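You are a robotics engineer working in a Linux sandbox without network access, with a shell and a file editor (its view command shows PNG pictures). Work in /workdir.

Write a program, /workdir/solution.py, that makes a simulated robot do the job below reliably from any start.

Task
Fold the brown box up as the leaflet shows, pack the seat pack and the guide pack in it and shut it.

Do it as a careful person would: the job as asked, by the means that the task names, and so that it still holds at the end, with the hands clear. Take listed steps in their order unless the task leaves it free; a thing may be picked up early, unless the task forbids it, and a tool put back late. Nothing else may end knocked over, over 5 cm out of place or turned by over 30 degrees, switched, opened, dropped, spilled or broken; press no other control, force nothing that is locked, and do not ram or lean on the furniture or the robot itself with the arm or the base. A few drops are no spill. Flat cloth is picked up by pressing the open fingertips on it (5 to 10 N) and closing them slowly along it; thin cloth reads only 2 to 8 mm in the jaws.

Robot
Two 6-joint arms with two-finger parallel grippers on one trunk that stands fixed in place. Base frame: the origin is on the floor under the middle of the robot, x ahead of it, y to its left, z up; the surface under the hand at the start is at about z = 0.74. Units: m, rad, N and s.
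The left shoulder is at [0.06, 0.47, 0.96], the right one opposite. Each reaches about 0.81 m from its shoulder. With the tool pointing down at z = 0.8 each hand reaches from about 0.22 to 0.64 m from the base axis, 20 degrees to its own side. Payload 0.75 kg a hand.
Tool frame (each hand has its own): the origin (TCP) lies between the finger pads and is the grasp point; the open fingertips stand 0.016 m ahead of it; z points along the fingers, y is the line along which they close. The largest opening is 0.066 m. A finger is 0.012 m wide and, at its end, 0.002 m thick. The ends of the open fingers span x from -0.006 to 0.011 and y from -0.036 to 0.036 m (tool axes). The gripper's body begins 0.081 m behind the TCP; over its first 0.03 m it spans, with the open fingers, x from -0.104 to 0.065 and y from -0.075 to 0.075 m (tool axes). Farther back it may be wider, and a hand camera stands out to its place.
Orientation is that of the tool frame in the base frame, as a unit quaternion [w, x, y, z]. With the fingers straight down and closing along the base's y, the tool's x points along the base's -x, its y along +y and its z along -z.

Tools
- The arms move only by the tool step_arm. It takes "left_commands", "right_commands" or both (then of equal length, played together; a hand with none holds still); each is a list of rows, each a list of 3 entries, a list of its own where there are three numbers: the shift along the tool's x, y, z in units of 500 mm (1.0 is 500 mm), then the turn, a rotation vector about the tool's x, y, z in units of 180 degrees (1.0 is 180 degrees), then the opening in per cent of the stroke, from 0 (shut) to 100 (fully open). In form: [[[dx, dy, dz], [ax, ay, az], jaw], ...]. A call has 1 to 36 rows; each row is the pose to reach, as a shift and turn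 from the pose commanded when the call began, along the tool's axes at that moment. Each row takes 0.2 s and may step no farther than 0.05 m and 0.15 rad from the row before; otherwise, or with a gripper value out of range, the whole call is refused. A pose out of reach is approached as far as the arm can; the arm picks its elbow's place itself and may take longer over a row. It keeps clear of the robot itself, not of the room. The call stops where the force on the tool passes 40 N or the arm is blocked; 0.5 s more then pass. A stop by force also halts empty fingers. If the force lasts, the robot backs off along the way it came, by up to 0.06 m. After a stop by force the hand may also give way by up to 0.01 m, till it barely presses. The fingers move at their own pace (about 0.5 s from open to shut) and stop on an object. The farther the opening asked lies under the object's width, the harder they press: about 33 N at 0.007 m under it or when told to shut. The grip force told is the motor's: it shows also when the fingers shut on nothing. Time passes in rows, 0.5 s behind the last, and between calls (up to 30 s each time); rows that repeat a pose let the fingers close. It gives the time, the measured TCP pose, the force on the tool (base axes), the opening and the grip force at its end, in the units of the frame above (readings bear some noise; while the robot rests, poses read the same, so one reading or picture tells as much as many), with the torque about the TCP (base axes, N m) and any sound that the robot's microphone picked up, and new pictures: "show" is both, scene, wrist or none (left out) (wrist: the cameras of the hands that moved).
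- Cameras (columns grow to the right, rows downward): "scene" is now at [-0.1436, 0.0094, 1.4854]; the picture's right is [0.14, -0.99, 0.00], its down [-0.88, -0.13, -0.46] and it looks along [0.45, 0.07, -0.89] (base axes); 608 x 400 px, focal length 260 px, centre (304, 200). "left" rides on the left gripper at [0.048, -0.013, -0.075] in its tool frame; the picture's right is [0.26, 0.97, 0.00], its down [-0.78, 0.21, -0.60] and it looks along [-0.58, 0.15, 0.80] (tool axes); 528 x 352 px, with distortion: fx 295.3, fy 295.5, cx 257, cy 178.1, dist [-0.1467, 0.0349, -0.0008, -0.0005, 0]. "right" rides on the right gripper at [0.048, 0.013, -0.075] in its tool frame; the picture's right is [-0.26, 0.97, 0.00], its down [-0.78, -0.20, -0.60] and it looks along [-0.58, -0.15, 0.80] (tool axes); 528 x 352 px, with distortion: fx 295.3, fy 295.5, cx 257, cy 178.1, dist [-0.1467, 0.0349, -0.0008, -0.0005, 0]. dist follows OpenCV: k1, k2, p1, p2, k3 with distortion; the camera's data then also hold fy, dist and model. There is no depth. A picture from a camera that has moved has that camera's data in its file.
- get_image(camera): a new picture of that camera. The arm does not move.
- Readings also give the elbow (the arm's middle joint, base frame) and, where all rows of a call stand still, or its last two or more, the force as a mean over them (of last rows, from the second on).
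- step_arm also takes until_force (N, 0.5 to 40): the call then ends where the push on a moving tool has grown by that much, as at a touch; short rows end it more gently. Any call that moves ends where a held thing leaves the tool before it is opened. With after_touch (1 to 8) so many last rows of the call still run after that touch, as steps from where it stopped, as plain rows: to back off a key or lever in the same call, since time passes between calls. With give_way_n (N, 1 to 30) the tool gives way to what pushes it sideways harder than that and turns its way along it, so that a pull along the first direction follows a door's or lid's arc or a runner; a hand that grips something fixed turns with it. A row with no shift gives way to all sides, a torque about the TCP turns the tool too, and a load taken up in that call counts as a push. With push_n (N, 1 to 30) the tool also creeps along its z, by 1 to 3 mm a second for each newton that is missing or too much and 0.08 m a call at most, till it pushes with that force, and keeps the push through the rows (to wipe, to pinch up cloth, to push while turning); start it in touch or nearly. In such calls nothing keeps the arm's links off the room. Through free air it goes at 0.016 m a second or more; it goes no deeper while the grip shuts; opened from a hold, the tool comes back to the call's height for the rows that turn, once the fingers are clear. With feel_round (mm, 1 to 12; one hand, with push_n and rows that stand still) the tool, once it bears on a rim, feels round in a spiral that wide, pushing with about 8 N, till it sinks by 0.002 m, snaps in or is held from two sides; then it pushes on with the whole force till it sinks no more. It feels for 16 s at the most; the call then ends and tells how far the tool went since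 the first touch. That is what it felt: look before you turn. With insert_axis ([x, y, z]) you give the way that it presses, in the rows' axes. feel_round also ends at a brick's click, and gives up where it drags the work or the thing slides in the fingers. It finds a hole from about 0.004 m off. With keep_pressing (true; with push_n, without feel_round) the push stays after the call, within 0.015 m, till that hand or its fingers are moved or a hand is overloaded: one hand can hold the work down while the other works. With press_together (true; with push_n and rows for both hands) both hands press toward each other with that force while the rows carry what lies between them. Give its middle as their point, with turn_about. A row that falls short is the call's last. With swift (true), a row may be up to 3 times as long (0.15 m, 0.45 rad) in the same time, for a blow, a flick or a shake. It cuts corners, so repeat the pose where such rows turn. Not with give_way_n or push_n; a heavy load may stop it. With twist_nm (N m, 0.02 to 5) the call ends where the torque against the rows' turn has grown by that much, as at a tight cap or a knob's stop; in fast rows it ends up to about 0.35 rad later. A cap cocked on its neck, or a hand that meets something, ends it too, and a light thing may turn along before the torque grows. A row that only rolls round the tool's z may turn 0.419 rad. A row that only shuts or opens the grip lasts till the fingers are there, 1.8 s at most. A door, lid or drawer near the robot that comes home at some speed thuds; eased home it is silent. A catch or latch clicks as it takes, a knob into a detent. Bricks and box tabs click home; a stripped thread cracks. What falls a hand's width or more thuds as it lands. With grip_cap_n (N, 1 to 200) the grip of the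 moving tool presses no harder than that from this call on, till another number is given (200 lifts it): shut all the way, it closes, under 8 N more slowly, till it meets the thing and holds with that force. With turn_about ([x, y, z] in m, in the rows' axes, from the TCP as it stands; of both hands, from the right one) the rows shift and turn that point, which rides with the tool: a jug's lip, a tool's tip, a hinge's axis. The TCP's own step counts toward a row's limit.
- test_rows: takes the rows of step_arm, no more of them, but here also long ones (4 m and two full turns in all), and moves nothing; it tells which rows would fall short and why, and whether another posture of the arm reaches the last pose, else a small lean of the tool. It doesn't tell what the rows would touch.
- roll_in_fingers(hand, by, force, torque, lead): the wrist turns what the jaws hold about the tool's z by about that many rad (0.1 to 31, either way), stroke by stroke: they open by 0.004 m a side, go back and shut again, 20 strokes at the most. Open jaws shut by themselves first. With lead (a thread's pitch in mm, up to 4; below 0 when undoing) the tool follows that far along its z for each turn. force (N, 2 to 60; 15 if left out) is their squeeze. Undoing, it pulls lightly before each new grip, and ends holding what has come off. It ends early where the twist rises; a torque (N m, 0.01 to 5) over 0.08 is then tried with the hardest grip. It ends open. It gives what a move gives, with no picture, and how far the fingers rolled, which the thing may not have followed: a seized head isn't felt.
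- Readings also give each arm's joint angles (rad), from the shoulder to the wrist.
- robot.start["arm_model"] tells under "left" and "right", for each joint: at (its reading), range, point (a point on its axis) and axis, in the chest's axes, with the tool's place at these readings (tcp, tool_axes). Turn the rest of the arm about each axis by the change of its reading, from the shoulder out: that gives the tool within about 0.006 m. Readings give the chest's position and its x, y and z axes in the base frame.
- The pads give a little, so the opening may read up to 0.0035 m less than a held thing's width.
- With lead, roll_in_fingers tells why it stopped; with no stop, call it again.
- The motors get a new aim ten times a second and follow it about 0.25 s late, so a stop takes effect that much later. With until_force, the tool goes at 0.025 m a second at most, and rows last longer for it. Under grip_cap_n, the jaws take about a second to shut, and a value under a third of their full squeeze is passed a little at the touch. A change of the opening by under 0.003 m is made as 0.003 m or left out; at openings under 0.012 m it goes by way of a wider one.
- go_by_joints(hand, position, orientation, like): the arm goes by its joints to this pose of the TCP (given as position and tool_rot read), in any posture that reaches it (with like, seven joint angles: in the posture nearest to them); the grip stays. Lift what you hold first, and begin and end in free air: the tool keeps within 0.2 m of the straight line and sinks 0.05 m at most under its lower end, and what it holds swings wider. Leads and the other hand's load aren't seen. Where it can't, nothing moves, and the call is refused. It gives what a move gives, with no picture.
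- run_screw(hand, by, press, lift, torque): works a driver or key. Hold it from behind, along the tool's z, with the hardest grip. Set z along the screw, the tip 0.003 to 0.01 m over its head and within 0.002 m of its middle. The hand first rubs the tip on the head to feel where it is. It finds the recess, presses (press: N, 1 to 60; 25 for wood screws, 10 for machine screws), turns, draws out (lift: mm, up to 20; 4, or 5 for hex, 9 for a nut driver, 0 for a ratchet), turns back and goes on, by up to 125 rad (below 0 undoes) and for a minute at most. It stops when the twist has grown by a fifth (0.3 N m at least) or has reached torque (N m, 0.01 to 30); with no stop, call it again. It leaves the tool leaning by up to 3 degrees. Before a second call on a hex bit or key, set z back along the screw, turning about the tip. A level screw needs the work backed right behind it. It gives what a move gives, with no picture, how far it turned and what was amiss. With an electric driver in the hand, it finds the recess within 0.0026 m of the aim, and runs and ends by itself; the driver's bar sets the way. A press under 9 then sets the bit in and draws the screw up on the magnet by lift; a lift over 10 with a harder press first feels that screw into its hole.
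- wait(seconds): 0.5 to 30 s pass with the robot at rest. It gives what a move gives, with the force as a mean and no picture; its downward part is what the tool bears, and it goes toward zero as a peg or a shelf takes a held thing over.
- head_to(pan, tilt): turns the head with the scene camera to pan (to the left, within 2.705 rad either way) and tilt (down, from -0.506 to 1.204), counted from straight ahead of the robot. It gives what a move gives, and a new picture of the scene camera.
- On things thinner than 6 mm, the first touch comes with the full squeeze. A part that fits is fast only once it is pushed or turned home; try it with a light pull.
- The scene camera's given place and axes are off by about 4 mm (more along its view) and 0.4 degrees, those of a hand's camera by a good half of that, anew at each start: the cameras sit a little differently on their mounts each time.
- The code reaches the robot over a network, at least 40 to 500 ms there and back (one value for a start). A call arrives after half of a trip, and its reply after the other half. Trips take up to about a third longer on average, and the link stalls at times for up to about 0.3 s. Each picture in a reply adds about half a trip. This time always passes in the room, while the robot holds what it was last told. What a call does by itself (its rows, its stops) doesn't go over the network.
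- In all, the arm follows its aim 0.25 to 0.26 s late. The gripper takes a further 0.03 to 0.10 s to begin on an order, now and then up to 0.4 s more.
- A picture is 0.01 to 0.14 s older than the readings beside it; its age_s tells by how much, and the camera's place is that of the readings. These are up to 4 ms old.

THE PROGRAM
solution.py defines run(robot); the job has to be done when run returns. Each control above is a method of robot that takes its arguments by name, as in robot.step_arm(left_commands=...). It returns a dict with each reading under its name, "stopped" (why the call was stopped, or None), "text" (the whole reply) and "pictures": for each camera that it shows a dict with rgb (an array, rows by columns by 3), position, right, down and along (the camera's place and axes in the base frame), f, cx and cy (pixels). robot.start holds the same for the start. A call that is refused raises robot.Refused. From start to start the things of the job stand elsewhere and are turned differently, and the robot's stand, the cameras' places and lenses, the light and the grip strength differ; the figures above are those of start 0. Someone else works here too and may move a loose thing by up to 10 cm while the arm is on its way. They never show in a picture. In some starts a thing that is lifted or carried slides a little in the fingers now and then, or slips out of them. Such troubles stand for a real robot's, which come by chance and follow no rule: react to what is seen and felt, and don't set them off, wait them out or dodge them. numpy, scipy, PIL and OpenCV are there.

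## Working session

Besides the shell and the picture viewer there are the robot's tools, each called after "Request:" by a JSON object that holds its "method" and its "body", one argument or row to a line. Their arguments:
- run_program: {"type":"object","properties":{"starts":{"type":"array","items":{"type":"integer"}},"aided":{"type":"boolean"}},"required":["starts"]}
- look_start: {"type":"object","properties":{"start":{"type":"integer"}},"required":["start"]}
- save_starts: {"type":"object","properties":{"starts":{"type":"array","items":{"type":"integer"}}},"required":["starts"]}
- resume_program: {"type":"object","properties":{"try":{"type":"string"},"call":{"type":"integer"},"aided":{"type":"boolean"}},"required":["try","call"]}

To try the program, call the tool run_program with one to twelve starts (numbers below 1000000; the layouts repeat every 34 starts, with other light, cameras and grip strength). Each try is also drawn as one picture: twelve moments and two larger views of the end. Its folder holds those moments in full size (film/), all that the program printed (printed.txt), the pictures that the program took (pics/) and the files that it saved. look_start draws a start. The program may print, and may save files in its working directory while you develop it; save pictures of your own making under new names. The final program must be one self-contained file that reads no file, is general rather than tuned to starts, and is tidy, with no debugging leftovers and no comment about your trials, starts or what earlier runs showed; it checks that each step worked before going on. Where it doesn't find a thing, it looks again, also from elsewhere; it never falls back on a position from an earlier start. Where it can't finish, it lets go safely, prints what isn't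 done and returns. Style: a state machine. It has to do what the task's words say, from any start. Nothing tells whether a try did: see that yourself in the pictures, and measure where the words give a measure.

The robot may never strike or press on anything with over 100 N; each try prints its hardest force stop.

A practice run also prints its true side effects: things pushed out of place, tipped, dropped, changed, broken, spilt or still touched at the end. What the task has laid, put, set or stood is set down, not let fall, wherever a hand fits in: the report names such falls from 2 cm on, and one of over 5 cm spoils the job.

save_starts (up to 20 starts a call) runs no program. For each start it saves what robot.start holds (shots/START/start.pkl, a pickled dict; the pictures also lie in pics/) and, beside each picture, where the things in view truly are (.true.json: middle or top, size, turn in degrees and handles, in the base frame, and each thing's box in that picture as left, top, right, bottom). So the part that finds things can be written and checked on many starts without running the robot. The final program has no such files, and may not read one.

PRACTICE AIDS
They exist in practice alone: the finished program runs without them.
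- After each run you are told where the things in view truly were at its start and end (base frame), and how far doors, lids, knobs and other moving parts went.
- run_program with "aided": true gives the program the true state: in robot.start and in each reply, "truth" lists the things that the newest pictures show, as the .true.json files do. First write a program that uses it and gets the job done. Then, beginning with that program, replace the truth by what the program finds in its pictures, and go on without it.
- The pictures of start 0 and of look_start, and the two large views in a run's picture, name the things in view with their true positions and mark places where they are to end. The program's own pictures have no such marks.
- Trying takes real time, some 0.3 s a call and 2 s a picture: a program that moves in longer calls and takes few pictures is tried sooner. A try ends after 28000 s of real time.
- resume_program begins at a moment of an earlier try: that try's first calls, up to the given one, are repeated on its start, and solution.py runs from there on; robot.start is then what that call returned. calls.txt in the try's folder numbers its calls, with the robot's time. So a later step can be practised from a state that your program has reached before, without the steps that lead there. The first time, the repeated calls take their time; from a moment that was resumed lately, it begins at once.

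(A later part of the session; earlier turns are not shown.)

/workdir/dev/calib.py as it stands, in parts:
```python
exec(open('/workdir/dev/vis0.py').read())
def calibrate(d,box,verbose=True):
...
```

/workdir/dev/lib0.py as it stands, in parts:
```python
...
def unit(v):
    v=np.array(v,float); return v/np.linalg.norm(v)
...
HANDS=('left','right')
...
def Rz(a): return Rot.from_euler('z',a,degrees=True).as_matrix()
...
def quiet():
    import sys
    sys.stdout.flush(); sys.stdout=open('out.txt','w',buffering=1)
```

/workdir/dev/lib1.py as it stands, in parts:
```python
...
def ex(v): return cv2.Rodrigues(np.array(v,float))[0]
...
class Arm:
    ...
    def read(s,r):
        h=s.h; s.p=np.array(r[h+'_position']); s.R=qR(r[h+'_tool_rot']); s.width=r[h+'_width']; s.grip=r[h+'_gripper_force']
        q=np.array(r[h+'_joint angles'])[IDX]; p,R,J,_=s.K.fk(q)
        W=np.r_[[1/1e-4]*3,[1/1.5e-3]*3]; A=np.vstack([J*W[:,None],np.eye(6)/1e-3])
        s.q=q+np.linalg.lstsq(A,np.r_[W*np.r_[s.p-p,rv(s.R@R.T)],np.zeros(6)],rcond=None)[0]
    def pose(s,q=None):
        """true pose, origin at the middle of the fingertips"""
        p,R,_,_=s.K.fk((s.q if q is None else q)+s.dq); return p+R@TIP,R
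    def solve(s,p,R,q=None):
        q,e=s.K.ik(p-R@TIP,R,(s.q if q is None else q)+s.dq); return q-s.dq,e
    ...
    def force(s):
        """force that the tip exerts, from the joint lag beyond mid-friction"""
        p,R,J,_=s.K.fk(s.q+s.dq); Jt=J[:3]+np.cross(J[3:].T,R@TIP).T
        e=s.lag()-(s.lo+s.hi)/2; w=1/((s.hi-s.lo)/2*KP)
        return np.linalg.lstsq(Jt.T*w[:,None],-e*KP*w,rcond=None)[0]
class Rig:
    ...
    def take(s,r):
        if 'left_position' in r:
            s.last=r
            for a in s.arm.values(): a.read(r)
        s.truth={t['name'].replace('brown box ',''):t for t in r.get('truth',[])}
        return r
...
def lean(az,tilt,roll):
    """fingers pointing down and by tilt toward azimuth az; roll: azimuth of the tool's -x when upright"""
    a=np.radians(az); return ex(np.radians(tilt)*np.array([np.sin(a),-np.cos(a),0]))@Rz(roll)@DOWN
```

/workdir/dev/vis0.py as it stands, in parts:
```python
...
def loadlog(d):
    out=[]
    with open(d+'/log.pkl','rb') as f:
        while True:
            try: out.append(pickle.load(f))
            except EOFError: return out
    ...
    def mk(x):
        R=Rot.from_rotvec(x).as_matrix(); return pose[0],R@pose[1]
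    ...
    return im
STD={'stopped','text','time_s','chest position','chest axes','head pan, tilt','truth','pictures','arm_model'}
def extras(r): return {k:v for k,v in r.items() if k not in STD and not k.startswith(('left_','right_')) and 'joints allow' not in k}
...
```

View /tmp/a.png

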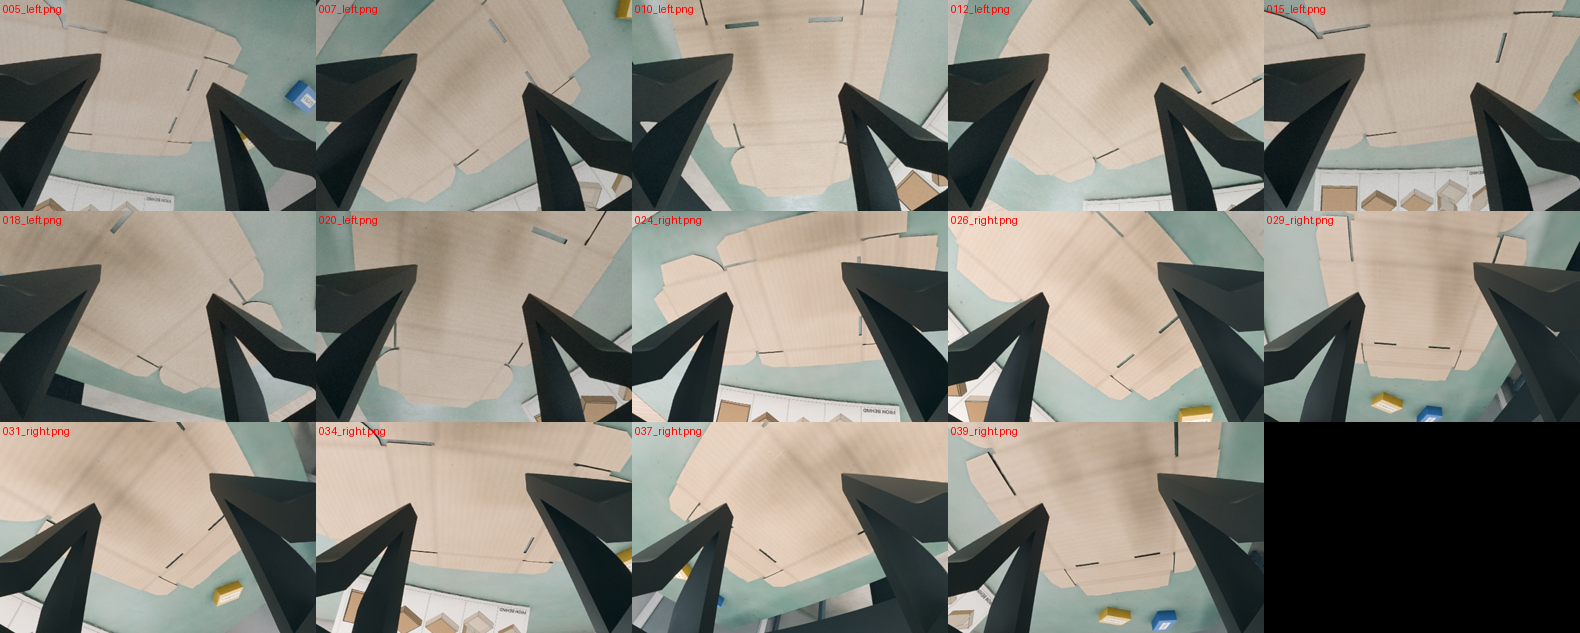

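```bash
cd /workdir; cat > dev/model.py <<'EOF'
def _panels():
    def sym(p): return p+[(-u,v) for u,v in p[::-1]]
    P={'base':(None,(0,0),(1,0),sym([(81.5,-71.6),(81.5,71.6)])),
       'front':('base',(0,71.6),(1,0),sym([(83,71.6),(83,114.6)])),
       'top':('front',(0,114.6),(1,0),sym([(78.9,114.6),(78.5,121.4)])),
       'inner':('top',(0,121.4),(1,0),sym([(78.5,121.4),(76.1,161.4),(62.5,161.4),(60,164.3),(30,164.3),(27.5,161.4)])),
       'back':('base',(0,-71.6),(-1,0),sym([(81.1,-114.5),(81.1,-71.6)])),
       'lid':('back',(0,-114.5),(-1,0),sym([(77.5,-247.6),(77,-114.5)])),
       'flap':('lid',(0,-247.6),(-1,0),sym([(60.3,-282.1),(72.2,-247.6)]))}
    for s,n in ((1,'+'),(-1,'-')):
        m=lambda p:[(s*u,v) for u,v in p][::s]
        P['side'+n]=('base',(s*81.5,0),(0,-s),m([(81.5,-68.2),(124.5,-68.2),(124.5,68.2),(81.5,68.2)]))
        P['fear'+n]=('side'+n,(0,68.2),(1,0),m([(84.7,68.2),(122.5,68.2),(122.5,103.1),(112.7,123.1),(84.7,123.1)]))
        P['bear'+n]=('side'+n,(0,-68.2),(-1,0),m([(84.7,-119.3),(112.3,-119.3),(122.5,-99.3),(122.5,-68.2),(84.7,-68.2)]))
        P['wing'+n]=('lid',(s*77,0),(0,-s),m([(77,-241),(111.6,-227.4),(111.6,-160.1),(104.3,-145.5),(97.1,-134.6),(88.8,-125.7),(77,-121.5)]))
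    return {k:(a,np.array([*b,0])*1e-3,np.array([*c,0.]),np.c_[d,np.zeros(len(d))]*1e-3) for k,(a,b,c,d) in P.items()}
PANELS=_panels(); THICK=0.003; TABLE=0.74
NAMES={'front':'front wall','top':'wall top','inner':'inner wall','back':'back wall','lid':'lid','flap':'lid flap','side+':'left side','side-':'right side','fear+':'left front ear','fear-':'right front ear','bear+':'left back ear','bear-':'right back ear','wing+':'left lid wing','wing-':'right lid wing'}
class Box:
    def __init__(s,x,y,yaw,ang=None): s.x,s.y,s.yaw=x,y,yaw; s.ang=dict.fromkeys(PANELS,0.); s.ang.update(ang or {}); s.z=TABLE+THICK/2; s.tilt=np.eye(3)
    def copy(s,**k):
        b=Box(s.x,s.y,s.yaw,s.ang); b.z=s.z; b.tilt=s.tilt; return b
    def bent(s,ang):
        b=s.copy(); b.ang.update(ang); return b
    @property
    def R(s): return s.tilt@Rz(s.yaw)
    def frame(s,n):
        par,piv,ax,_=PANELS[n]
        if par is None: return s.R,np.array([s.x,s.y,s.z])
        R,t=s.frame(par); Rj=ex(ax*np.radians(s.ang[n])); return R@Rj,t+R@(piv-Rj@piv)
    def at(s,u,v,w=0,n='base'):
        R,t=s.frame(n); return t+R@(np.array([u,v,w])*1e-3)
    def loc(s,p): return s.R.T@(p-[s.x,s.y,s.z])*1e3
    def slabs(s):
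        out={}
        for n,(_,_,_,poly) in PANELS.items():
            R,t=s.frame(n); out[n]=np.r_[poly+[0,0,THICK/2],poly-[0,0,THICK/2]]@R.T+t
        return out
def cuboid(x,y,z): return np.array([(a,b,c) for a in x for b in y for c in z],float)
def hand_parts(h,width):
    w=width*500; P={}
    for sg in (1,-1):
        P['finger%+d'%sg]=np.vstack([cuboid(x,[sg*(w+y[0]),sg*(w+y[1])],[z]) for z,x,y in [(0,(-6,5),(0,2)),(-48,(-21,14),(3,23)),(-70,(-31,24),(5,27)),(-97,(-25,15),(6,27))]])
    P['rail']=cuboid((-34,24),(-75,75),(-130,-97)); c=13 if h=='right' else -13
    P['cam']=cuboid((24,60),(c-11,c+11),(-102,-82)); P['bigcam']=cuboid((-109,-45),(-24,24),(-158,-106)); P['bracket']=cuboid((-45,-30),(-15,15),(-150,-115)); P['wrist']=cuboid((-35,25),(-27,27),(-235,-130))
    return {k:v*1e-3 for k,v in P.items()}
def truth_box(T,prev=None):
    b=T['brown box']; out=Box(b['centre'][0],b['centre'][1],b['yaw']-180,prev.ang if prev else None)
    for k,n in NAMES.items():
        if n in T: out.ang[k]=T[n]['now']
    A=[];B=[]
    for k,n in NAMES.items():
        if n in T and k in('front','back','side+','side-'): A.append(PANELS[k][1]); B.append(T[n]['pivot'])
    if len(A)>=3:
        A=np.array(A+[[0,0,0]]);B=np.array(B+[b['centre']]); R=Rot.align_vectors(B-B.mean(0),A-A.mean(0))[0].as_matrix(); t=B.mean(0)-R@A.mean(0)
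        y=np.degrees(np.arctan2(R[1,0],R[0,0])); out.yaw+=np.clip((y-out.yaw+180)%360-180,-.5,.5); out.x,out.y=t[:2]
        if b['tilt']>0: out.tilt=R@Rz(-out.yaw); out.z=t[2]
    out.yaw=(out.yaw+180)%360-180
    return out
EOF
cat > dev/view.py <<'EOF'
exec(open('/workdir/dev/vis0.py').read()); exec(open('/workdir/dev/lib1.py').read()); exec(open('/workdir/dev/model.py').read())
from scipy.spatial import ConvexHull
from scipy.optimize import nnls
PLATE=cuboid((0.0,0.187),(-.6,.6),(.775,.833))
def draw(solids,target,az,el,size=0.3,px=450):
    a,e=np.radians([az,el]); d=-np.array([np.cos(a)*np.cos(e),np.sin(a)*np.cos(e),np.sin(e)]); r=np.array([-np.sin(a),np.cos(a),0]); V=np.array([r,np.cross(d,r),d]); k=px/size
    im=np.full((px,px,3),255,np.uint8); Z=np.full((px,px),9.,np.float32); ID=np.zeros((px,px),np.int32); Y,X=np.mgrid[:px,:px]
    for si,(pts,col) in enumerate(solids):
        Q=(pts-target)@V.T; H=ConvexHull(Q)
        for tri,eq in zip(H.simplices,H.equations):
            if eq[2]>-1e-4: continue
            m=np.zeros((px,px),np.uint8); cv2.fillConvexPoly(m,np.round((Q[tri,:2]*k+px/2)*16).astype(np.int32),1,shift=4); m=m>0
            z=np.clip(-(eq[3]+eq[0]*(X[m]-px/2)/k+eq[1]*(Y[m]-px/2)/k)/eq[2],Q[tri,2].min(),Q[tri,2].max()); ok=z<Z[m]; yy,xx=Y[m][ok],X[m][ok]
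            Z[yy,xx]=z[ok]; ID[yy,xx]=si+1; im[yy,xx]=np.clip(np.array(col)*(0.55+0.45*abs(eq[:3]@unit([.3,.5,.8]))),0,255)
    im[(ID!=np.roll(ID,1,0))|(ID!=np.roll(ID,1,1))]=0
    return im
def hand_solids(h,p,R,w): return {k:v@R.T+p for k,v in hand_parts(h,w).items()}
def scene(box,hands,plate=True):
    S=[(cuboid((.22,.7),(-.6,.4),(.735,.74)),(150,200,170))]+([(PLATE,(120,120,130))] if plate else [])
    S+=[(v,(235,190,130) if k[:4] not in('fear','bear','wing','flap') else (240,160,110)) for k,v in box.slabs().items()]
    for h,(p,R,w) in hands.items(): S+=[(v,(110,140,255) if h=='left' else (255,110,130)) for v in hand_solids(h,p,R,w).values()]
    return S
def dist(A,B):
    D=(A[:,None]-B[None]).reshape(-1,3)*1e3; x,_=nnls(np.vstack([D.T,np.full(len(D),1e3)]),[0,0,0,1e3],maxiter=2000); return np.linalg.norm(D.T@x/x.sum())
def gaps(box,hands,lim=8):
    H={h:hand_solids(h,*v) for h,v in hands.items()}; out=[]; O={**box.slabs(),'plate':PLATE}
    def near(a,b): return (np.maximum(a.min(0)-b.max(0),b.min(0)-a.max(0))<lim*1e-3).all()
    for h in H:
        for k,a in H[h].items():
            if a[:,2].min()<TABLE+lim*1e-3: out.append((h[0]+'.'+k,'table',(a[:,2].min()-TABLE)*1e3))
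            for n,b in list(O.items())+([('R.'+n,b) for n,b in H['right'].items()] if h=='left' and 'right' in H else []):
                if near(a,b) and dist(a,b)<lim: out.append((h[0]+'.'+k,n,dist(a,b)))
    return ' '.join('%s/%s:%.1f'%o for o in out)
def states(d,cal):
    L=loadlog(d); arms={h:Arm(L[0][2] if 'arm_model' in L[0][2] else pickle.load(open('/workdir/shots/17/start.pkl','rb')),h) for h in HANDS}; box=None
    for h in HANDS: arms[h].dq=cal[h][:6]
    for i,(name,k,r,tag) in enumerate(L):
        if 'left_position' not in r: continue
        for a in arms.values(): a.read(r)
        T={t['name'].replace('brown box ',''):t for t in r['truth']}
        if 'brown box' in T: box=truth_box(T,box)
        yield i,tag,box,{h:(*a.pose(),a.width) for h,a in arms.items()}
def sheet(items,views,out='/tmp/a.png',cols=4,px=450):
    ims=[]
    for tag,box,hands in items:
        for tg,az,el,size in views:
            im=draw(scene(box,hands,abs((az+box.yaw)%360-180)>60 or el>60),box.at(*tg),az+box.yaw,el,size,px); cv2.putText(im,tag,(4,14),0,.45,(200,0,0)); ims.append(im)
    ims+=[ims[0]*0]*(-len(ims)%cols)
    Image.fromarray(np.vstack([np.hstack(ims[i:i+cols]) for i in range(0,len(ims),cols)])).save(out)
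EOF
cat > dev/exp.py <<'EOF'
def setup(robot,start=17):
    quiet(); g=Rig(robot); cal=CAL
    for h in HANDS: g.arm[h].dq=np.array(cal[h][:6]); g.arm[h].hi[1]=np.radians(2.5)
    g.box=None; upd(g); return g
def upd(g):
    if 'brown box' in g.truth: g.box=truth_box(g.truth,g.box)
    return g.box
def say(g,tag,hs=HANDS,angs=None):
    b=upd(g); g.r.tag=tag; t=''
    for h in hs:
        a=g.arm[h]; t+=' %s%s F%s'%(h[0],b.loc(a.pose()[0]).round(1),(b.R.T@a.force()).round(1))+(' w%.1f'%(a.width*1e3) if a.jaw<100 and a.width>.001 else '')
    import re
    print(g.r.n,tag,re.sub(r' +',' ',t),'box %.1f %.1f %.1f t%d'%(b.x*1e3,b.y*1e3,b.yaw,g.truth.get('brown box',{}).get('tilt',-1)),' '.join('%s %d'%(k,v) for k,v in b.ang.items() if abs(v)>.5 and (angs is None or k in angs)),*[l for l in g.last['text'].split('\n') if 'sound' in l or 'heard' in l])
EOF
cat > dev/mk.sh <<'EOF'
#!/bin/bash
# mk.sh experiment.py start
cd /workdir; cat dev/lib0.py dev/lib1.py dev/model.py dev/exp.py > solution.py
python3 -c "
import pickle; c=pickle.load(open('dev/cal${2:-17}.pkl','rb')); print('CAL=',{h:v.round(5).tolist() for h,v in c.items()})" >> solution.py
cat $1 >> solution.py; python3 -m py_compile solution.py
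EOF
chmod +x dev/mk.sh
cat > /tmp/t.py <<'EOF'
exec(open('/workdir/dev/view.py').read())
st=pickle.load(open('shots/17/start.pkl','rb')); A={h:Arm(st,h) for h in HANDS}; b=Box(.388,.015,-5); items=[]
for th in (0,120):
    bb=b.bent({'side-':th}); Rl=b.R@lean(-100,25,0); pl=b.at(20,50,1.5); Rr=b.R@lean(0,8,-90); e=bb.at(-124.5,-45,-1.5,'side-'); pr=e+b.R@[.033,0,.0046]
    hands={'left':(pl,Rl,0),'right':(pr,Rr,.066)}
    for h in HANDS: print(h,*[np.round(v,2) for v in A[h].solve(*hands[h][:2],np.array([.9,.7,1.2,0,1.1,0 if h=='left' else 2]))])
    print(gaps(bb,hands,30)); items.append((str(th),bb,hands))
sheet(items,[((0,0,60),-90,5,.4),((0,0,60),0,89,.45)])
EOF
python3 /tmp/t.py
```

```text
left [0.7  0.82 1.41 0.56 0.8  0.24] 0.0
right [ 1.14  0.76  1.45 -0.17  0.89  2.91] 0.0
l.finger+1/table:1.7 l.finger+1/base:0.0 l.finger+1/front:12.1 l.finger-1/table:2.6 l.finger-1/base:0.0 l.finger-1/front:20.1 r.finger+1/table:9.2 r.finger+1/base:6.2 r.finger+1/back:21.5 r.finger+1/side-:23.5 r.finger-1/table:-0.3 r.finger-1/side-:0.0 r.finger-1/bear-:15.5 r.rail/plate:15.0
left [0.7  0.82 1.41 0.56 0.8  0.24] 0.0
right [ 1.03  0.75  1.3  -0.15  1.03  2.76] 0.0
l.finger+1/table:1.7 l.finger+1/base:0.0 l.finger+1/front:12.1 l.finger-1/table:2.6 l.finger-1/base:0.0 l.finger-1/front:20.1 l.rail/R.cam:22.2 r.finger-1/side-:0.0 r.finger-1/bear-:16.7
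```

View /tmp/a.png

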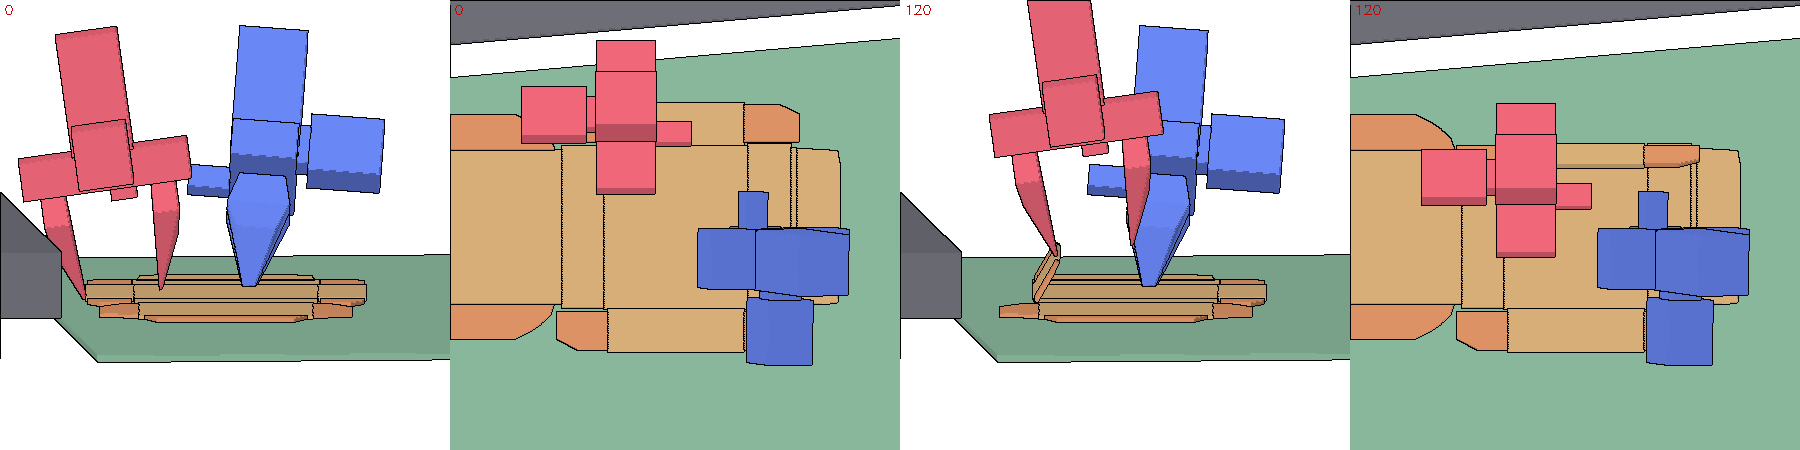

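```bash
cd /workdir; ls; ls dev runs; wc -l dev/*.py; cat dev/lib0.py
```

```text
dev
pics
runs
shots
solution.py
start0
dev:
cal17.pkl
calib.py
exp.py
geo.py
half.npy
lib0.py
lib1.py
mk.sh
model.py
mont.py
poses.npy
view.py
vis0.py

runs:
003_start13
004_start38
004_start4
005_start17
006_start17
   21 dev/calib.py
   13 dev/exp.py
   32 dev/geo.py
   93 dev/lib0.py
   86 dev/lib1.py
   59 dev/model.py
   13 dev/mont.py
   49 dev/view.py
  107 dev/vis0.py
  473 total
import numpy as np, cv2, time, json, pickle, os
from scipy.spatial.transform import Rotation as Rot
def qR(q): return Rot.from_quat([q[1],q[2],q[3],q[0]]).as_matrix()
def Rq(R):
    q=Rot.from_matrix(R).as_quat(); return [float(q[3]),float(q[0]),float(q[1]),float(q[2])]
def unit(v):
    v=np.array(v,float); return v/np.linalg.norm(v)
def frame(z,x):
    z=unit(z); x=np.array(x,float); x=unit(x-z*(x@z)); return np.column_stack([x,np.cross(z,x),z])
CAM={'left':(np.array([0.048,-0.013,-0.075]),np.array([[0.26,0.97,0.0],[-0.78,0.21,-0.60],[-0.58,0.15,0.80]])),
     'right':(np.array([0.048,0.013,-0.075]),np.array([[-0.26,0.97,0.0],[-0.78,-0.20,-0.60],[-0.58,-0.15,0.80]]))}
def cam_pose(hand,pos,along,down):
    along=unit(along); down=np.array(down,float); down=unit(down-along*(down@along)); right=np.cross(down,along)
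    W=np.array([right,down,along])
    R=W.T@CAM[hand][1]
    u,s,vt=np.linalg.svd(R); R=u@vt
    return np.array(pos)-R@CAM[hand][0],R
HANDS=('left','right')
class Log:
    """wraps the robot: records calls and replies"""
    def __init__(s,robot):
        s.robot=robot; s.start=robot.start; s.Refused=robot.Refused; s.f=open('log.pkl','wb'); s.n=0; s.tag=''
        pickle.dump(('start',{},robot.start,''),s.f); s.f.flush()
    def __getattr__(s,name):
        fn=getattr(s.robot,name)
        def call(**k):
            r=fn(**k); s.n+=1
            pickle.dump((name,k,r,s.tag),s.f); s.f.flush()
            return r
        return call
class Bot:
    def __init__(s,robot):
        s.r=Log(robot); s.last=robot.start
        s.cmd={h:s.meas(h) for h in HANDS}; s.jaw={h:100. for h in HANDS}
    def meas(s,h): return np.array(s.last[h+'_position']),qR(s.last[h+'_tool_rot'])
    def go(s,h,p,R,**k):
        s.last=s.r.go_by_joints(hand=h,position=[float(v) for v in p],orientation=Rq(R),**k); s.cmd[h]=(np.array(p,float),R); return s.last
    def rows(s,paths,**k):
        """paths: hand -> list of (p,R,jaw), absolute, one per row"""
        n=max(len(v) for v in paths.values())
        for a in range(0,n,36):
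            kw=dict(k); new={}
            for h,P in paths.items():
                P=(list(P)+[P[-1]]*(n-len(P)))[a:a+36]
                p0,R0=s.cmd[h]
                kw[h+'_commands']=[[(R0.T@(p-p0)/0.5).tolist(),(Rot.from_matrix(R0.T@R).as_rotvec()/np.pi).tolist(),float(j)] for p,R,j in P]
                new[h]=P[-1]
            s.last=s.r.step_arm(**kw)
            for h,(p,R,j) in new.items(): s.cmd[h]=(np.array(p,float),R); s.jaw[h]=j
            if s.last['stopped']: print('STOP',s.last['stopped']); break
        return s.last
    def line(s,h,p,R=None,jaw=None,step=0.03,turn=0.12,start=None):
        p0,R0,j0=start or (*s.cmd[h],s.jaw[h])
        p=np.array(p,float); R=R0 if R is None else R; jaw=j0 if jaw is None else jaw
        rv=Rot.from_matrix(R0.T@R).as_rotvec()
        n=max(1,int(np.ceil(max(np.linalg.norm(p-p0)/step,np.linalg.norm(rv)/turn))))
        return [(p0+(p-p0)*i/n,R0@Rot.from_rotvec(rv*i/n).as_matrix(),j0+(jaw-j0)*i/n) for i in range(1,n+1)]
    def move(s,h,p,R=None,jaw=None,step=0.03,turn=0.12,**k):
        return s.rows({h:s.line(h,p,R,jaw,step,turn)},**k)
    def rep(s,h,tag=''):
        p,R=s.meas(h); pc,Rc=s.cmd[h]
        print(tag,h,'t',s.last['time_s'],'p',p.round(4),'meas-cmd mm',((p-pc)*1e3).round(1),'deg',np.degrees(Rot.from_matrix(R@Rc.T).as_rotvec()).round(1),'F',s.last[h+'_contact_force'],'M',s.last[h+'_moment'],'w',s.last[h+'_width'])
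def Rz(a): return Rot.from_euler('z',a,degrees=True).as_matrix()
def Rx(a): return Rot.from_euler('x',a,degrees=True).as_matrix()
def Ry(a): return Rot.from_euler('y',a,degrees=True).as_matrix()
DOWN=frame([0,0,-1],[-1,0,0])
np.set_printoptions(suppress=True,linewidth=200)
IDX=[0,1,3,4,5,6]
class Kin:
    def __init__(s,start,h):
        m=start['arm_model'][h]; o=np.array(start['chest position']); A=np.array(start['chest axes']).T
        s.at=np.array(m['at'])[IDX]; s.lim=np.array(m['range'])[IDX]
        s.pt=np.array(m['point'])[IDX]@A.T+o; s.ax=np.array([unit(a) for a in np.array(m['axis'])[IDX]@A.T])
        s.tcp=A@m['tcp']+o; u,_,vt=np.linalg.svd(A@np.array(m['tool_axes']).T); s.R=u@vt
    def fk(s,q):
        R=np.eye(3); t=np.zeros(3); P=[];A=[]
        for j in range(6):
            p=R@s.pt[j]+t; a=R@s.ax[j]; P.append(p);A.append(a)
            Rj=cv2.Rodrigues(a*(q[j]-s.at[j]))[0]; R=Rj@R; t=Rj@(t-p)+p
        p=R@s.tcp+t; P=np.array(P);A=np.array(A)
        return p,R@s.R,np.vstack([np.cross(A,p-P).T,A.T]),P
    def ik(s,p,R,q):
        q=np.array(q,float)
        for i in range(60):
            p0,R0,J,_=s.fk(q); e=np.r_[p-p0,0.2*cv2.Rodrigues(R@R0.T)[0].ravel()]
            if np.linalg.norm(e)<1e-5: break
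            J=J*np.array([1,1,1,.2,.2,.2])[:,None]
            dq=J.T@np.linalg.solve(J@J.T+1e-5*np.eye(6),e); dq*=min(1,0.3/abs(dq).max())
            q=np.clip(q+dq,s.lim[:,0],s.lim[:,1])
        return q,np.linalg.norm(e)
def quiet():
    import sys
    sys.stdout.flush(); sys.stdout=open('out.txt','w',buffering=1)
```

```bash
cd /workdir; cat dev/lib1.py dev/model.py dev/exp.py dev/mk.sh
```

```text
KP=np.array([130.,145.,220.,30.,68.,20.])
TIP=np.array([0.005,0,0.016])
def rv(R): return cv2.Rodrigues(R)[0].ravel()
def ex(v): return cv2.Rodrigues(np.array(v,float))[0]
class Short(Exception): pass
class Arm:
    def __init__(s,start,h):
        s.h=h; s.K=Kin(start,h); s.dq=np.zeros(6); s.read(start); s.cmd=(s.p,s.R); s.jaw=100.
        s.lo=np.radians([-.25,.1,-.2,-.35,-.3,-.4]); s.hi=np.radians([.25,2.2,.9,.35,.3,.4]); s.side=np.zeros(6); s.goal=s.q; s.F=np.zeros(3)
    def read(s,r):
        h=s.h; s.p=np.array(r[h+'_position']); s.R=qR(r[h+'_tool_rot']); s.width=r[h+'_width']; s.grip=r[h+'_gripper_force']
        q=np.array(r[h+'_joint angles'])[IDX]; p,R,J,_=s.K.fk(q)
        W=np.r_[[1/1e-4]*3,[1/1.5e-3]*3]; A=np.vstack([J*W[:,None],np.eye(6)/1e-3])
        s.q=q+np.linalg.lstsq(A,np.r_[W*np.r_[s.p-p,rv(s.R@R.T)],np.zeros(6)],rcond=None)[0]
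    def pose(s,q=None):
        """true pose, origin at the middle of the fingertips"""
        p,R,_,_=s.K.fk((s.q if q is None else q)+s.dq); return p+R@TIP,R
    def solve(s,p,R,q=None):
        q,e=s.K.ik(p-R@TIP,R,(s.q if q is None else q)+s.dq); return q-s.dq,e
    def lag(s): return s.q-s.K.ik(*s.cmd,s.q)[0]
    def force(s):
        """force that the tip exerts, from the joint lag beyond mid-friction"""
        p,R,J,_=s.K.fk(s.q+s.dq); Jt=J[:3]+np.cross(J[3:].T,R@TIP).T
        e=s.lag()-(s.lo+s.hi)/2; w=1/((s.hi-s.lo)/2*KP)
        return np.linalg.lstsq(Jt.T*w[:,None],-e*KP*w,rcond=None)[0]
class Rig:
    def __init__(s,robot):
        s.r=Log(robot); s.last=robot.start; s.arm={h:Arm(robot.start,h) for h in HANDS}; s.truth={}; s.take(robot.start)
    def take(s,r):
        if 'left_position' in r:
            s.last=r
            for a in s.arm.values(): a.read(r)
        s.truth={t['name'].replace('brown box ',''):t for t in r.get('truth',[])}
        return r
    def go(s,h,p,R,seed=None):
        a=s.arm[h]; q,e=a.solve(p,R,seed)
        if e>1e-3: raise Short('unreachable %s %.3f'%(h,e))
        pc,Rc,_,_=a.K.fk(q-(a.lo+a.hi)/2); like=np.insert(q,2,0.)
        s.take(s.r.go_by_joints(hand=h,position=pc.tolist(),orientation=Rq(Rc),like=like.tolist())); a.cmd=(pc,Rc); a.goal=q; a.side=np.zeros(6); a.F=np.zeros(3)
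    def play(s,paths,learn=False,**k):
        """paths: hand -> list of (p,R,jaw,F): true tip pose, opening in per cent, force to exert"""
        n=max(len(v) for v in paths.values()); C={}
        for h,P in paths.items():
            a=s.arm[h]; q=a.q if learn or not a.F.any() else a.goal; out=[]; q0=a.q
            for p,R,jaw,F in list(P)+[P[-1]]*(n-len(P)):
                q2,e=a.solve(p,R,q)
                if e>1e-3: raise Short('unreachable %s %.3f'%(h,e))
                a.side=np.clip(a.side+(q2-q)/np.radians(0.12),-1,1); q=q2
                pt,Rt,J,_=a.K.fk(q+a.dq); Jt=J[:3]+np.cross(J[3:].T,Rt@TIP).T
                qc=q-(a.lo+a.hi)/2+a.side*(a.hi-a.lo)/2+Jt.T@F/KP
                out.append((*a.K.fk(qc)[:2],jaw))
            a.goal=q; a.F=np.array(F,float); C[h]=(out,q-q0)
        rows={h:[] for h in C}; prev={h:(*s.arm[h].cmd,s.arm[h].jaw) for h in C}
        for i in range(n):
            m=max(int(max(np.linalg.norm(C[h][0][i][0]-prev[h][0])/0.049,np.linalg.norm(rv(C[h][0][i][1]@prev[h][1].T))/0.148))+1 for h in C)
            for h in C:
                (p0,R0,j0),(p,R,j)=prev[h],C[h][0][i]
                rows[h]+=[(p0+(p-p0)*t/m,ex(rv(R@R0.T)*t/m)@R0,j) for t in range(1,m+1)]; prev[h]=(p,R,j)
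        for i in range(0,len(rows[h]),36):
            kw=dict(k)
            for h in C:
                a=s.arm[h]; p0,R0=a.cmd; P=rows[h][i:i+36]
                kw[h+'_commands']=[[(R0.T@(p-p0)/0.5).tolist(),(rv(R0.T@R)/np.pi).tolist(),float(j)] for p,R,j in P]
                a.cmd=P[-1][:2]; a.jaw=P[-1][2]
            r=s.take(s.r.step_arm(**kw))
            if r['stopped'] or 'out of reach' in r['text']:
                raise Short(str(r['stopped'])+' '+' '.join(l for l in r['text'].split('\n') if 'out of reach' in l))
        if learn:
            for h in C:
                a=s.arm[h]; e=a.lag()
                for j in range(6):
                    if abs(C[h][1][j])>np.radians(.6) and abs(a.side[j])==1 and a.side[j]*C[h][1][j]>0 and (j not in(3,5) or abs(a.q[4])>.5):
                        b=a.lo if a.side[j]>0 else a.hi; b[j]+=0.5*np.clip(e[j]-b[j],-.005,.005)
        return r
    def line(s,h,p,R=None,jaw=None,F=(0,0,0),step=0.02,turn=0.1,start=None,hold=0):
        a=s.arm[h]; p0,R0,j0,F0=start or (*a.pose(a.goal),a.jaw,a.F)
        p=np.array(p,float); R=R0 if R is None else R; jaw=j0 if jaw is None else jaw; F=np.array(F,float)
        w=rv(R@R0.T); n=max(1,int(np.ceil(max(np.linalg.norm(p-p0)/step,np.linalg.norm(w)/turn,np.linalg.norm(F-F0)/4))))
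        return [(p0+(p-p0)*i/n,ex(w*i/n)@R0,jaw,F0+(F-F0)*i/n) for i in list(range(1,n+1))+[n]*hold]
    def move(s,h,p,R=None,jaw=None,F=(0,0,0),step=0.02,turn=0.1,learn=False,hold=0,**k):
        return s.play({h:s.line(h,p,R,jaw,F,step,turn,hold=hold)},learn=learn,**k)
    def look(s,cam): return s.take(s.r.get_image(camera=cam))['pictures'][cam]
    def wait(s,t): s.take(s.r.wait(seconds=t))
def lean(az,tilt,roll):
    """fingers pointing down and by tilt toward azimuth az; roll: azimuth of the tool's -x when upright"""
    a=np.radians(az); return ex(np.radians(tilt)*np.array([np.sin(a),-np.cos(a),0]))@Rz(roll)@DOWN
def _panels():
    def sym(p): return p+[(-u,v) for u,v in p[::-1]]
    P={'base':(None,(0,0),(1,0),sym([(81.5,-71.6),(81.5,71.6)])),
       'front':('base',(0,71.6),(1,0),sym([(83,71.6),(83,114.6)])),
       'top':('front',(0,114.6),(1,0),sym([(78.9,114.6),(78.5,121.4)])),
       'inner':('top',(0,121.4),(1,0),sym([(78.5,121.4),(76.1,161.4),(62.5,161.4),(60,164.3),(30,164.3),(27.5,161.4)])),
       'back':('base',(0,-71.6),(-1,0),sym([(81.1,-114.5),(81.1,-71.6)])),
       'lid':('back',(0,-114.5),(-1,0),sym([(77.5,-247.6),(77,-114.5)])),
       'flap':('lid',(0,-247.6),(-1,0),sym([(60.3,-282.1),(72.2,-247.6)]))}
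    for s,n in ((1,'+'),(-1,'-')):
        m=lambda p:[(s*u,v) for u,v in p][::s]
        P['side'+n]=('base',(s*81.5,0),(0,-s),m([(81.5,-68.2),(124.5,-68.2),(124.5,68.2),(81.5,68.2)]))
        P['fear'+n]=('side'+n,(0,68.2),(1,0),m([(84.7,68.2),(122.5,68.2),(122.5,103.1),(112.7,123.1),(84.7,123.1)]))
        P['bear'+n]=('side'+n,(0,-68.2),(-1,0),m([(84.7,-119.3),(112.3,-119.3),(122.5,-99.3),(122.5,-68.2),(84.7,-68.2)]))
        P['wing'+n]=('lid',(s*77,0),(0,-s),m([(77,-241),(111.6,-227.4),(111.6,-160.1),(104.3,-145.5),(97.1,-134.6),(88.8,-125.7),(77,-121.5)]))
    return {k:(a,np.array([*b,0])*1e-3,np.array([*c,0.]),np.c_[d,np.zeros(len(d))]*1e-3) for k,(a,b,c,d) in P.items()}
PANELS=_panels(); THICK=0.003; TABLE=0.74
NAMES={'front':'front wall','top':'wall top','inner':'inner wall','back':'back wall','lid':'lid','flap':'lid flap','side+':'left side','side-':'right side','fear+':'left front ear','fear-':'right front ear','bear+':'left back ear','bear-':'right back ear','wing+':'left lid wing','wing-':'right lid wing'}
class Box:
    def __init__(s,x,y,yaw,ang=None): s.x,s.y,s.yaw=x,y,yaw; s.ang=dict.fromkeys(PANELS,0.); s.ang.update(ang or {}); s.z=TABLE+THICK/2; s.tilt=np.eye(3)
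    def copy(s,**k):
        b=Box(s.x,s.y,s.yaw,s.ang); b.z=s.z; b.tilt=s.tilt; return b
    def bent(s,ang):
        b=s.copy(); b.ang.update(ang); return b
    @property
    def R(s): return s.tilt@Rz(s.yaw)
    def frame(s,n):
        par,piv,ax,_=PANELS[n]
        if par is None: return s.R,np.array([s.x,s.y,s.z])
        R,t=s.frame(par); Rj=ex(ax*np.radians(s.ang[n])); return R@Rj,t+R@(piv-Rj@piv)
    def at(s,u,v,w=0,n='base'):
        R,t=s.frame(n); return t+R@(np.array([u,v,w])*1e-3)
    def loc(s,p): return s.R.T@(p-[s.x,s.y,s.z])*1e3
    def slabs(s):
        out={}
        for n,(_,_,_,poly) in PANELS.items():
            R,t=s.frame(n); out[n]=np.r_[poly+[0,0,THICK/2],poly-[0,0,THICK/2]]@R.T+t
        return out
def cuboid(x,y,z): return np.array([(a,b,c) for a in x for b in y for c in z],float)
def hand_parts(h,width):
    w=width*500; P={}
    for sg in (1,-1):
        P['finger%+d'%sg]=np.vstack([cuboid(x,[sg*(w+y[0]),sg*(w+y[1])],[z]) for z,x,y in [(0,(-6,5),(0,2)),(-48,(-21,14),(3,23)),(-70,(-31,24),(5,27)),(-97,(-25,15),(6,27))]])
    P['rail']=cuboid((-34,24),(-75,75),(-130,-97)); c=13 if h=='right' else -13
    P['cam']=cuboid((24,60),(c-11,c+11),(-102,-82)); P['bigcam']=cuboid((-109,-45),(-24,24),(-158,-106)); P['bracket']=cuboid((-45,-30),(-15,15),(-150,-115)); P['wrist']=cuboid((-35,25),(-27,27),(-235,-130))
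    return {k:v*1e-3 for k,v in P.items()}
def truth_box(T,prev=None):
    b=T['brown box']; out=Box(b['centre'][0],b['centre'][1],b['yaw']-180,prev.ang if prev else None)
    for k,n in NAMES.items():
        if n in T: out.ang[k]=T[n]['now']
    A=[];B=[]
    for k,n in NAMES.items():
        if n in T and k in('front','back','side+','side-'): A.append(PANELS[k][1]); B.append(T[n]['pivot'])
    if len(A)>=3:
        A=np.array(A+[[0,0,0]]);B=np.array(B+[b['centre']]); R=Rot.align_vectors(B-B.mean(0),A-A.mean(0))[0].as_matrix(); t=B.mean(0)-R@A.mean(0)
        y=np.degrees(np.arctan2(R[1,0],R[0,0])); out.yaw+=np.clip((y-out.yaw+180)%360-180,-.5,.5); out.x,out.y=t[:2]
        if b['tilt']>0: out.tilt=R@Rz(-out.yaw); out.z=t[2]
    out.yaw=(out.yaw+180)%360-180
    return out
def setup(robot,start=17):
    quiet(); g=Rig(robot); cal=CAL
    for h in HANDS: g.arm[h].dq=np.array(cal[h][:6]); g.arm[h].hi[1]=np.radians(2.5)
    g.box=None; upd(g); return g
def upd(g):
    if 'brown box' in g.truth: g.box=truth_box(g.truth,g.box)
    return g.box
def say(g,tag,hs=HANDS,angs=None):
    b=upd(g); g.r.tag=tag; t=''
    for h in hs:
        a=g.arm[h]; t+=' %s%s F%s'%(h[0],b.loc(a.pose()[0]).round(1),(b.R.T@a.force()).round(1))+(' w%.1f'%(a.width*1e3) if a.jaw<100 and a.width>.001 else '')
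    import re
    print(g.r.n,tag,re.sub(r' +',' ',t),'box %.1f %.1f %.1f t%d'%(b.x*1e3,b.y*1e3,b.yaw,g.truth.get('brown box',{}).get('tilt',-1)),' '.join('%s %d'%(k,v) for k,v in b.ang.items() if abs(v)>.5 and (angs is None or k in angs)),*[l for l in g.last['text'].split('\n') if 'sound' in l or 'heard' in l])
#!/bin/bash
# mk.sh experiment.py start
cd /workdir; cat dev/lib0.py dev/lib1.py dev/model.py dev/exp.py > solution.py
python3 -c "
import pickle; c=pickle.load(open('dev/cal${2:-17}.pkl','rb')); print('CAL=',{h:v.round(5).tolist() for h,v in c.items()})" >> solution.py
cat $1 >> solution.py; python3 -m py_compile solution.py
```

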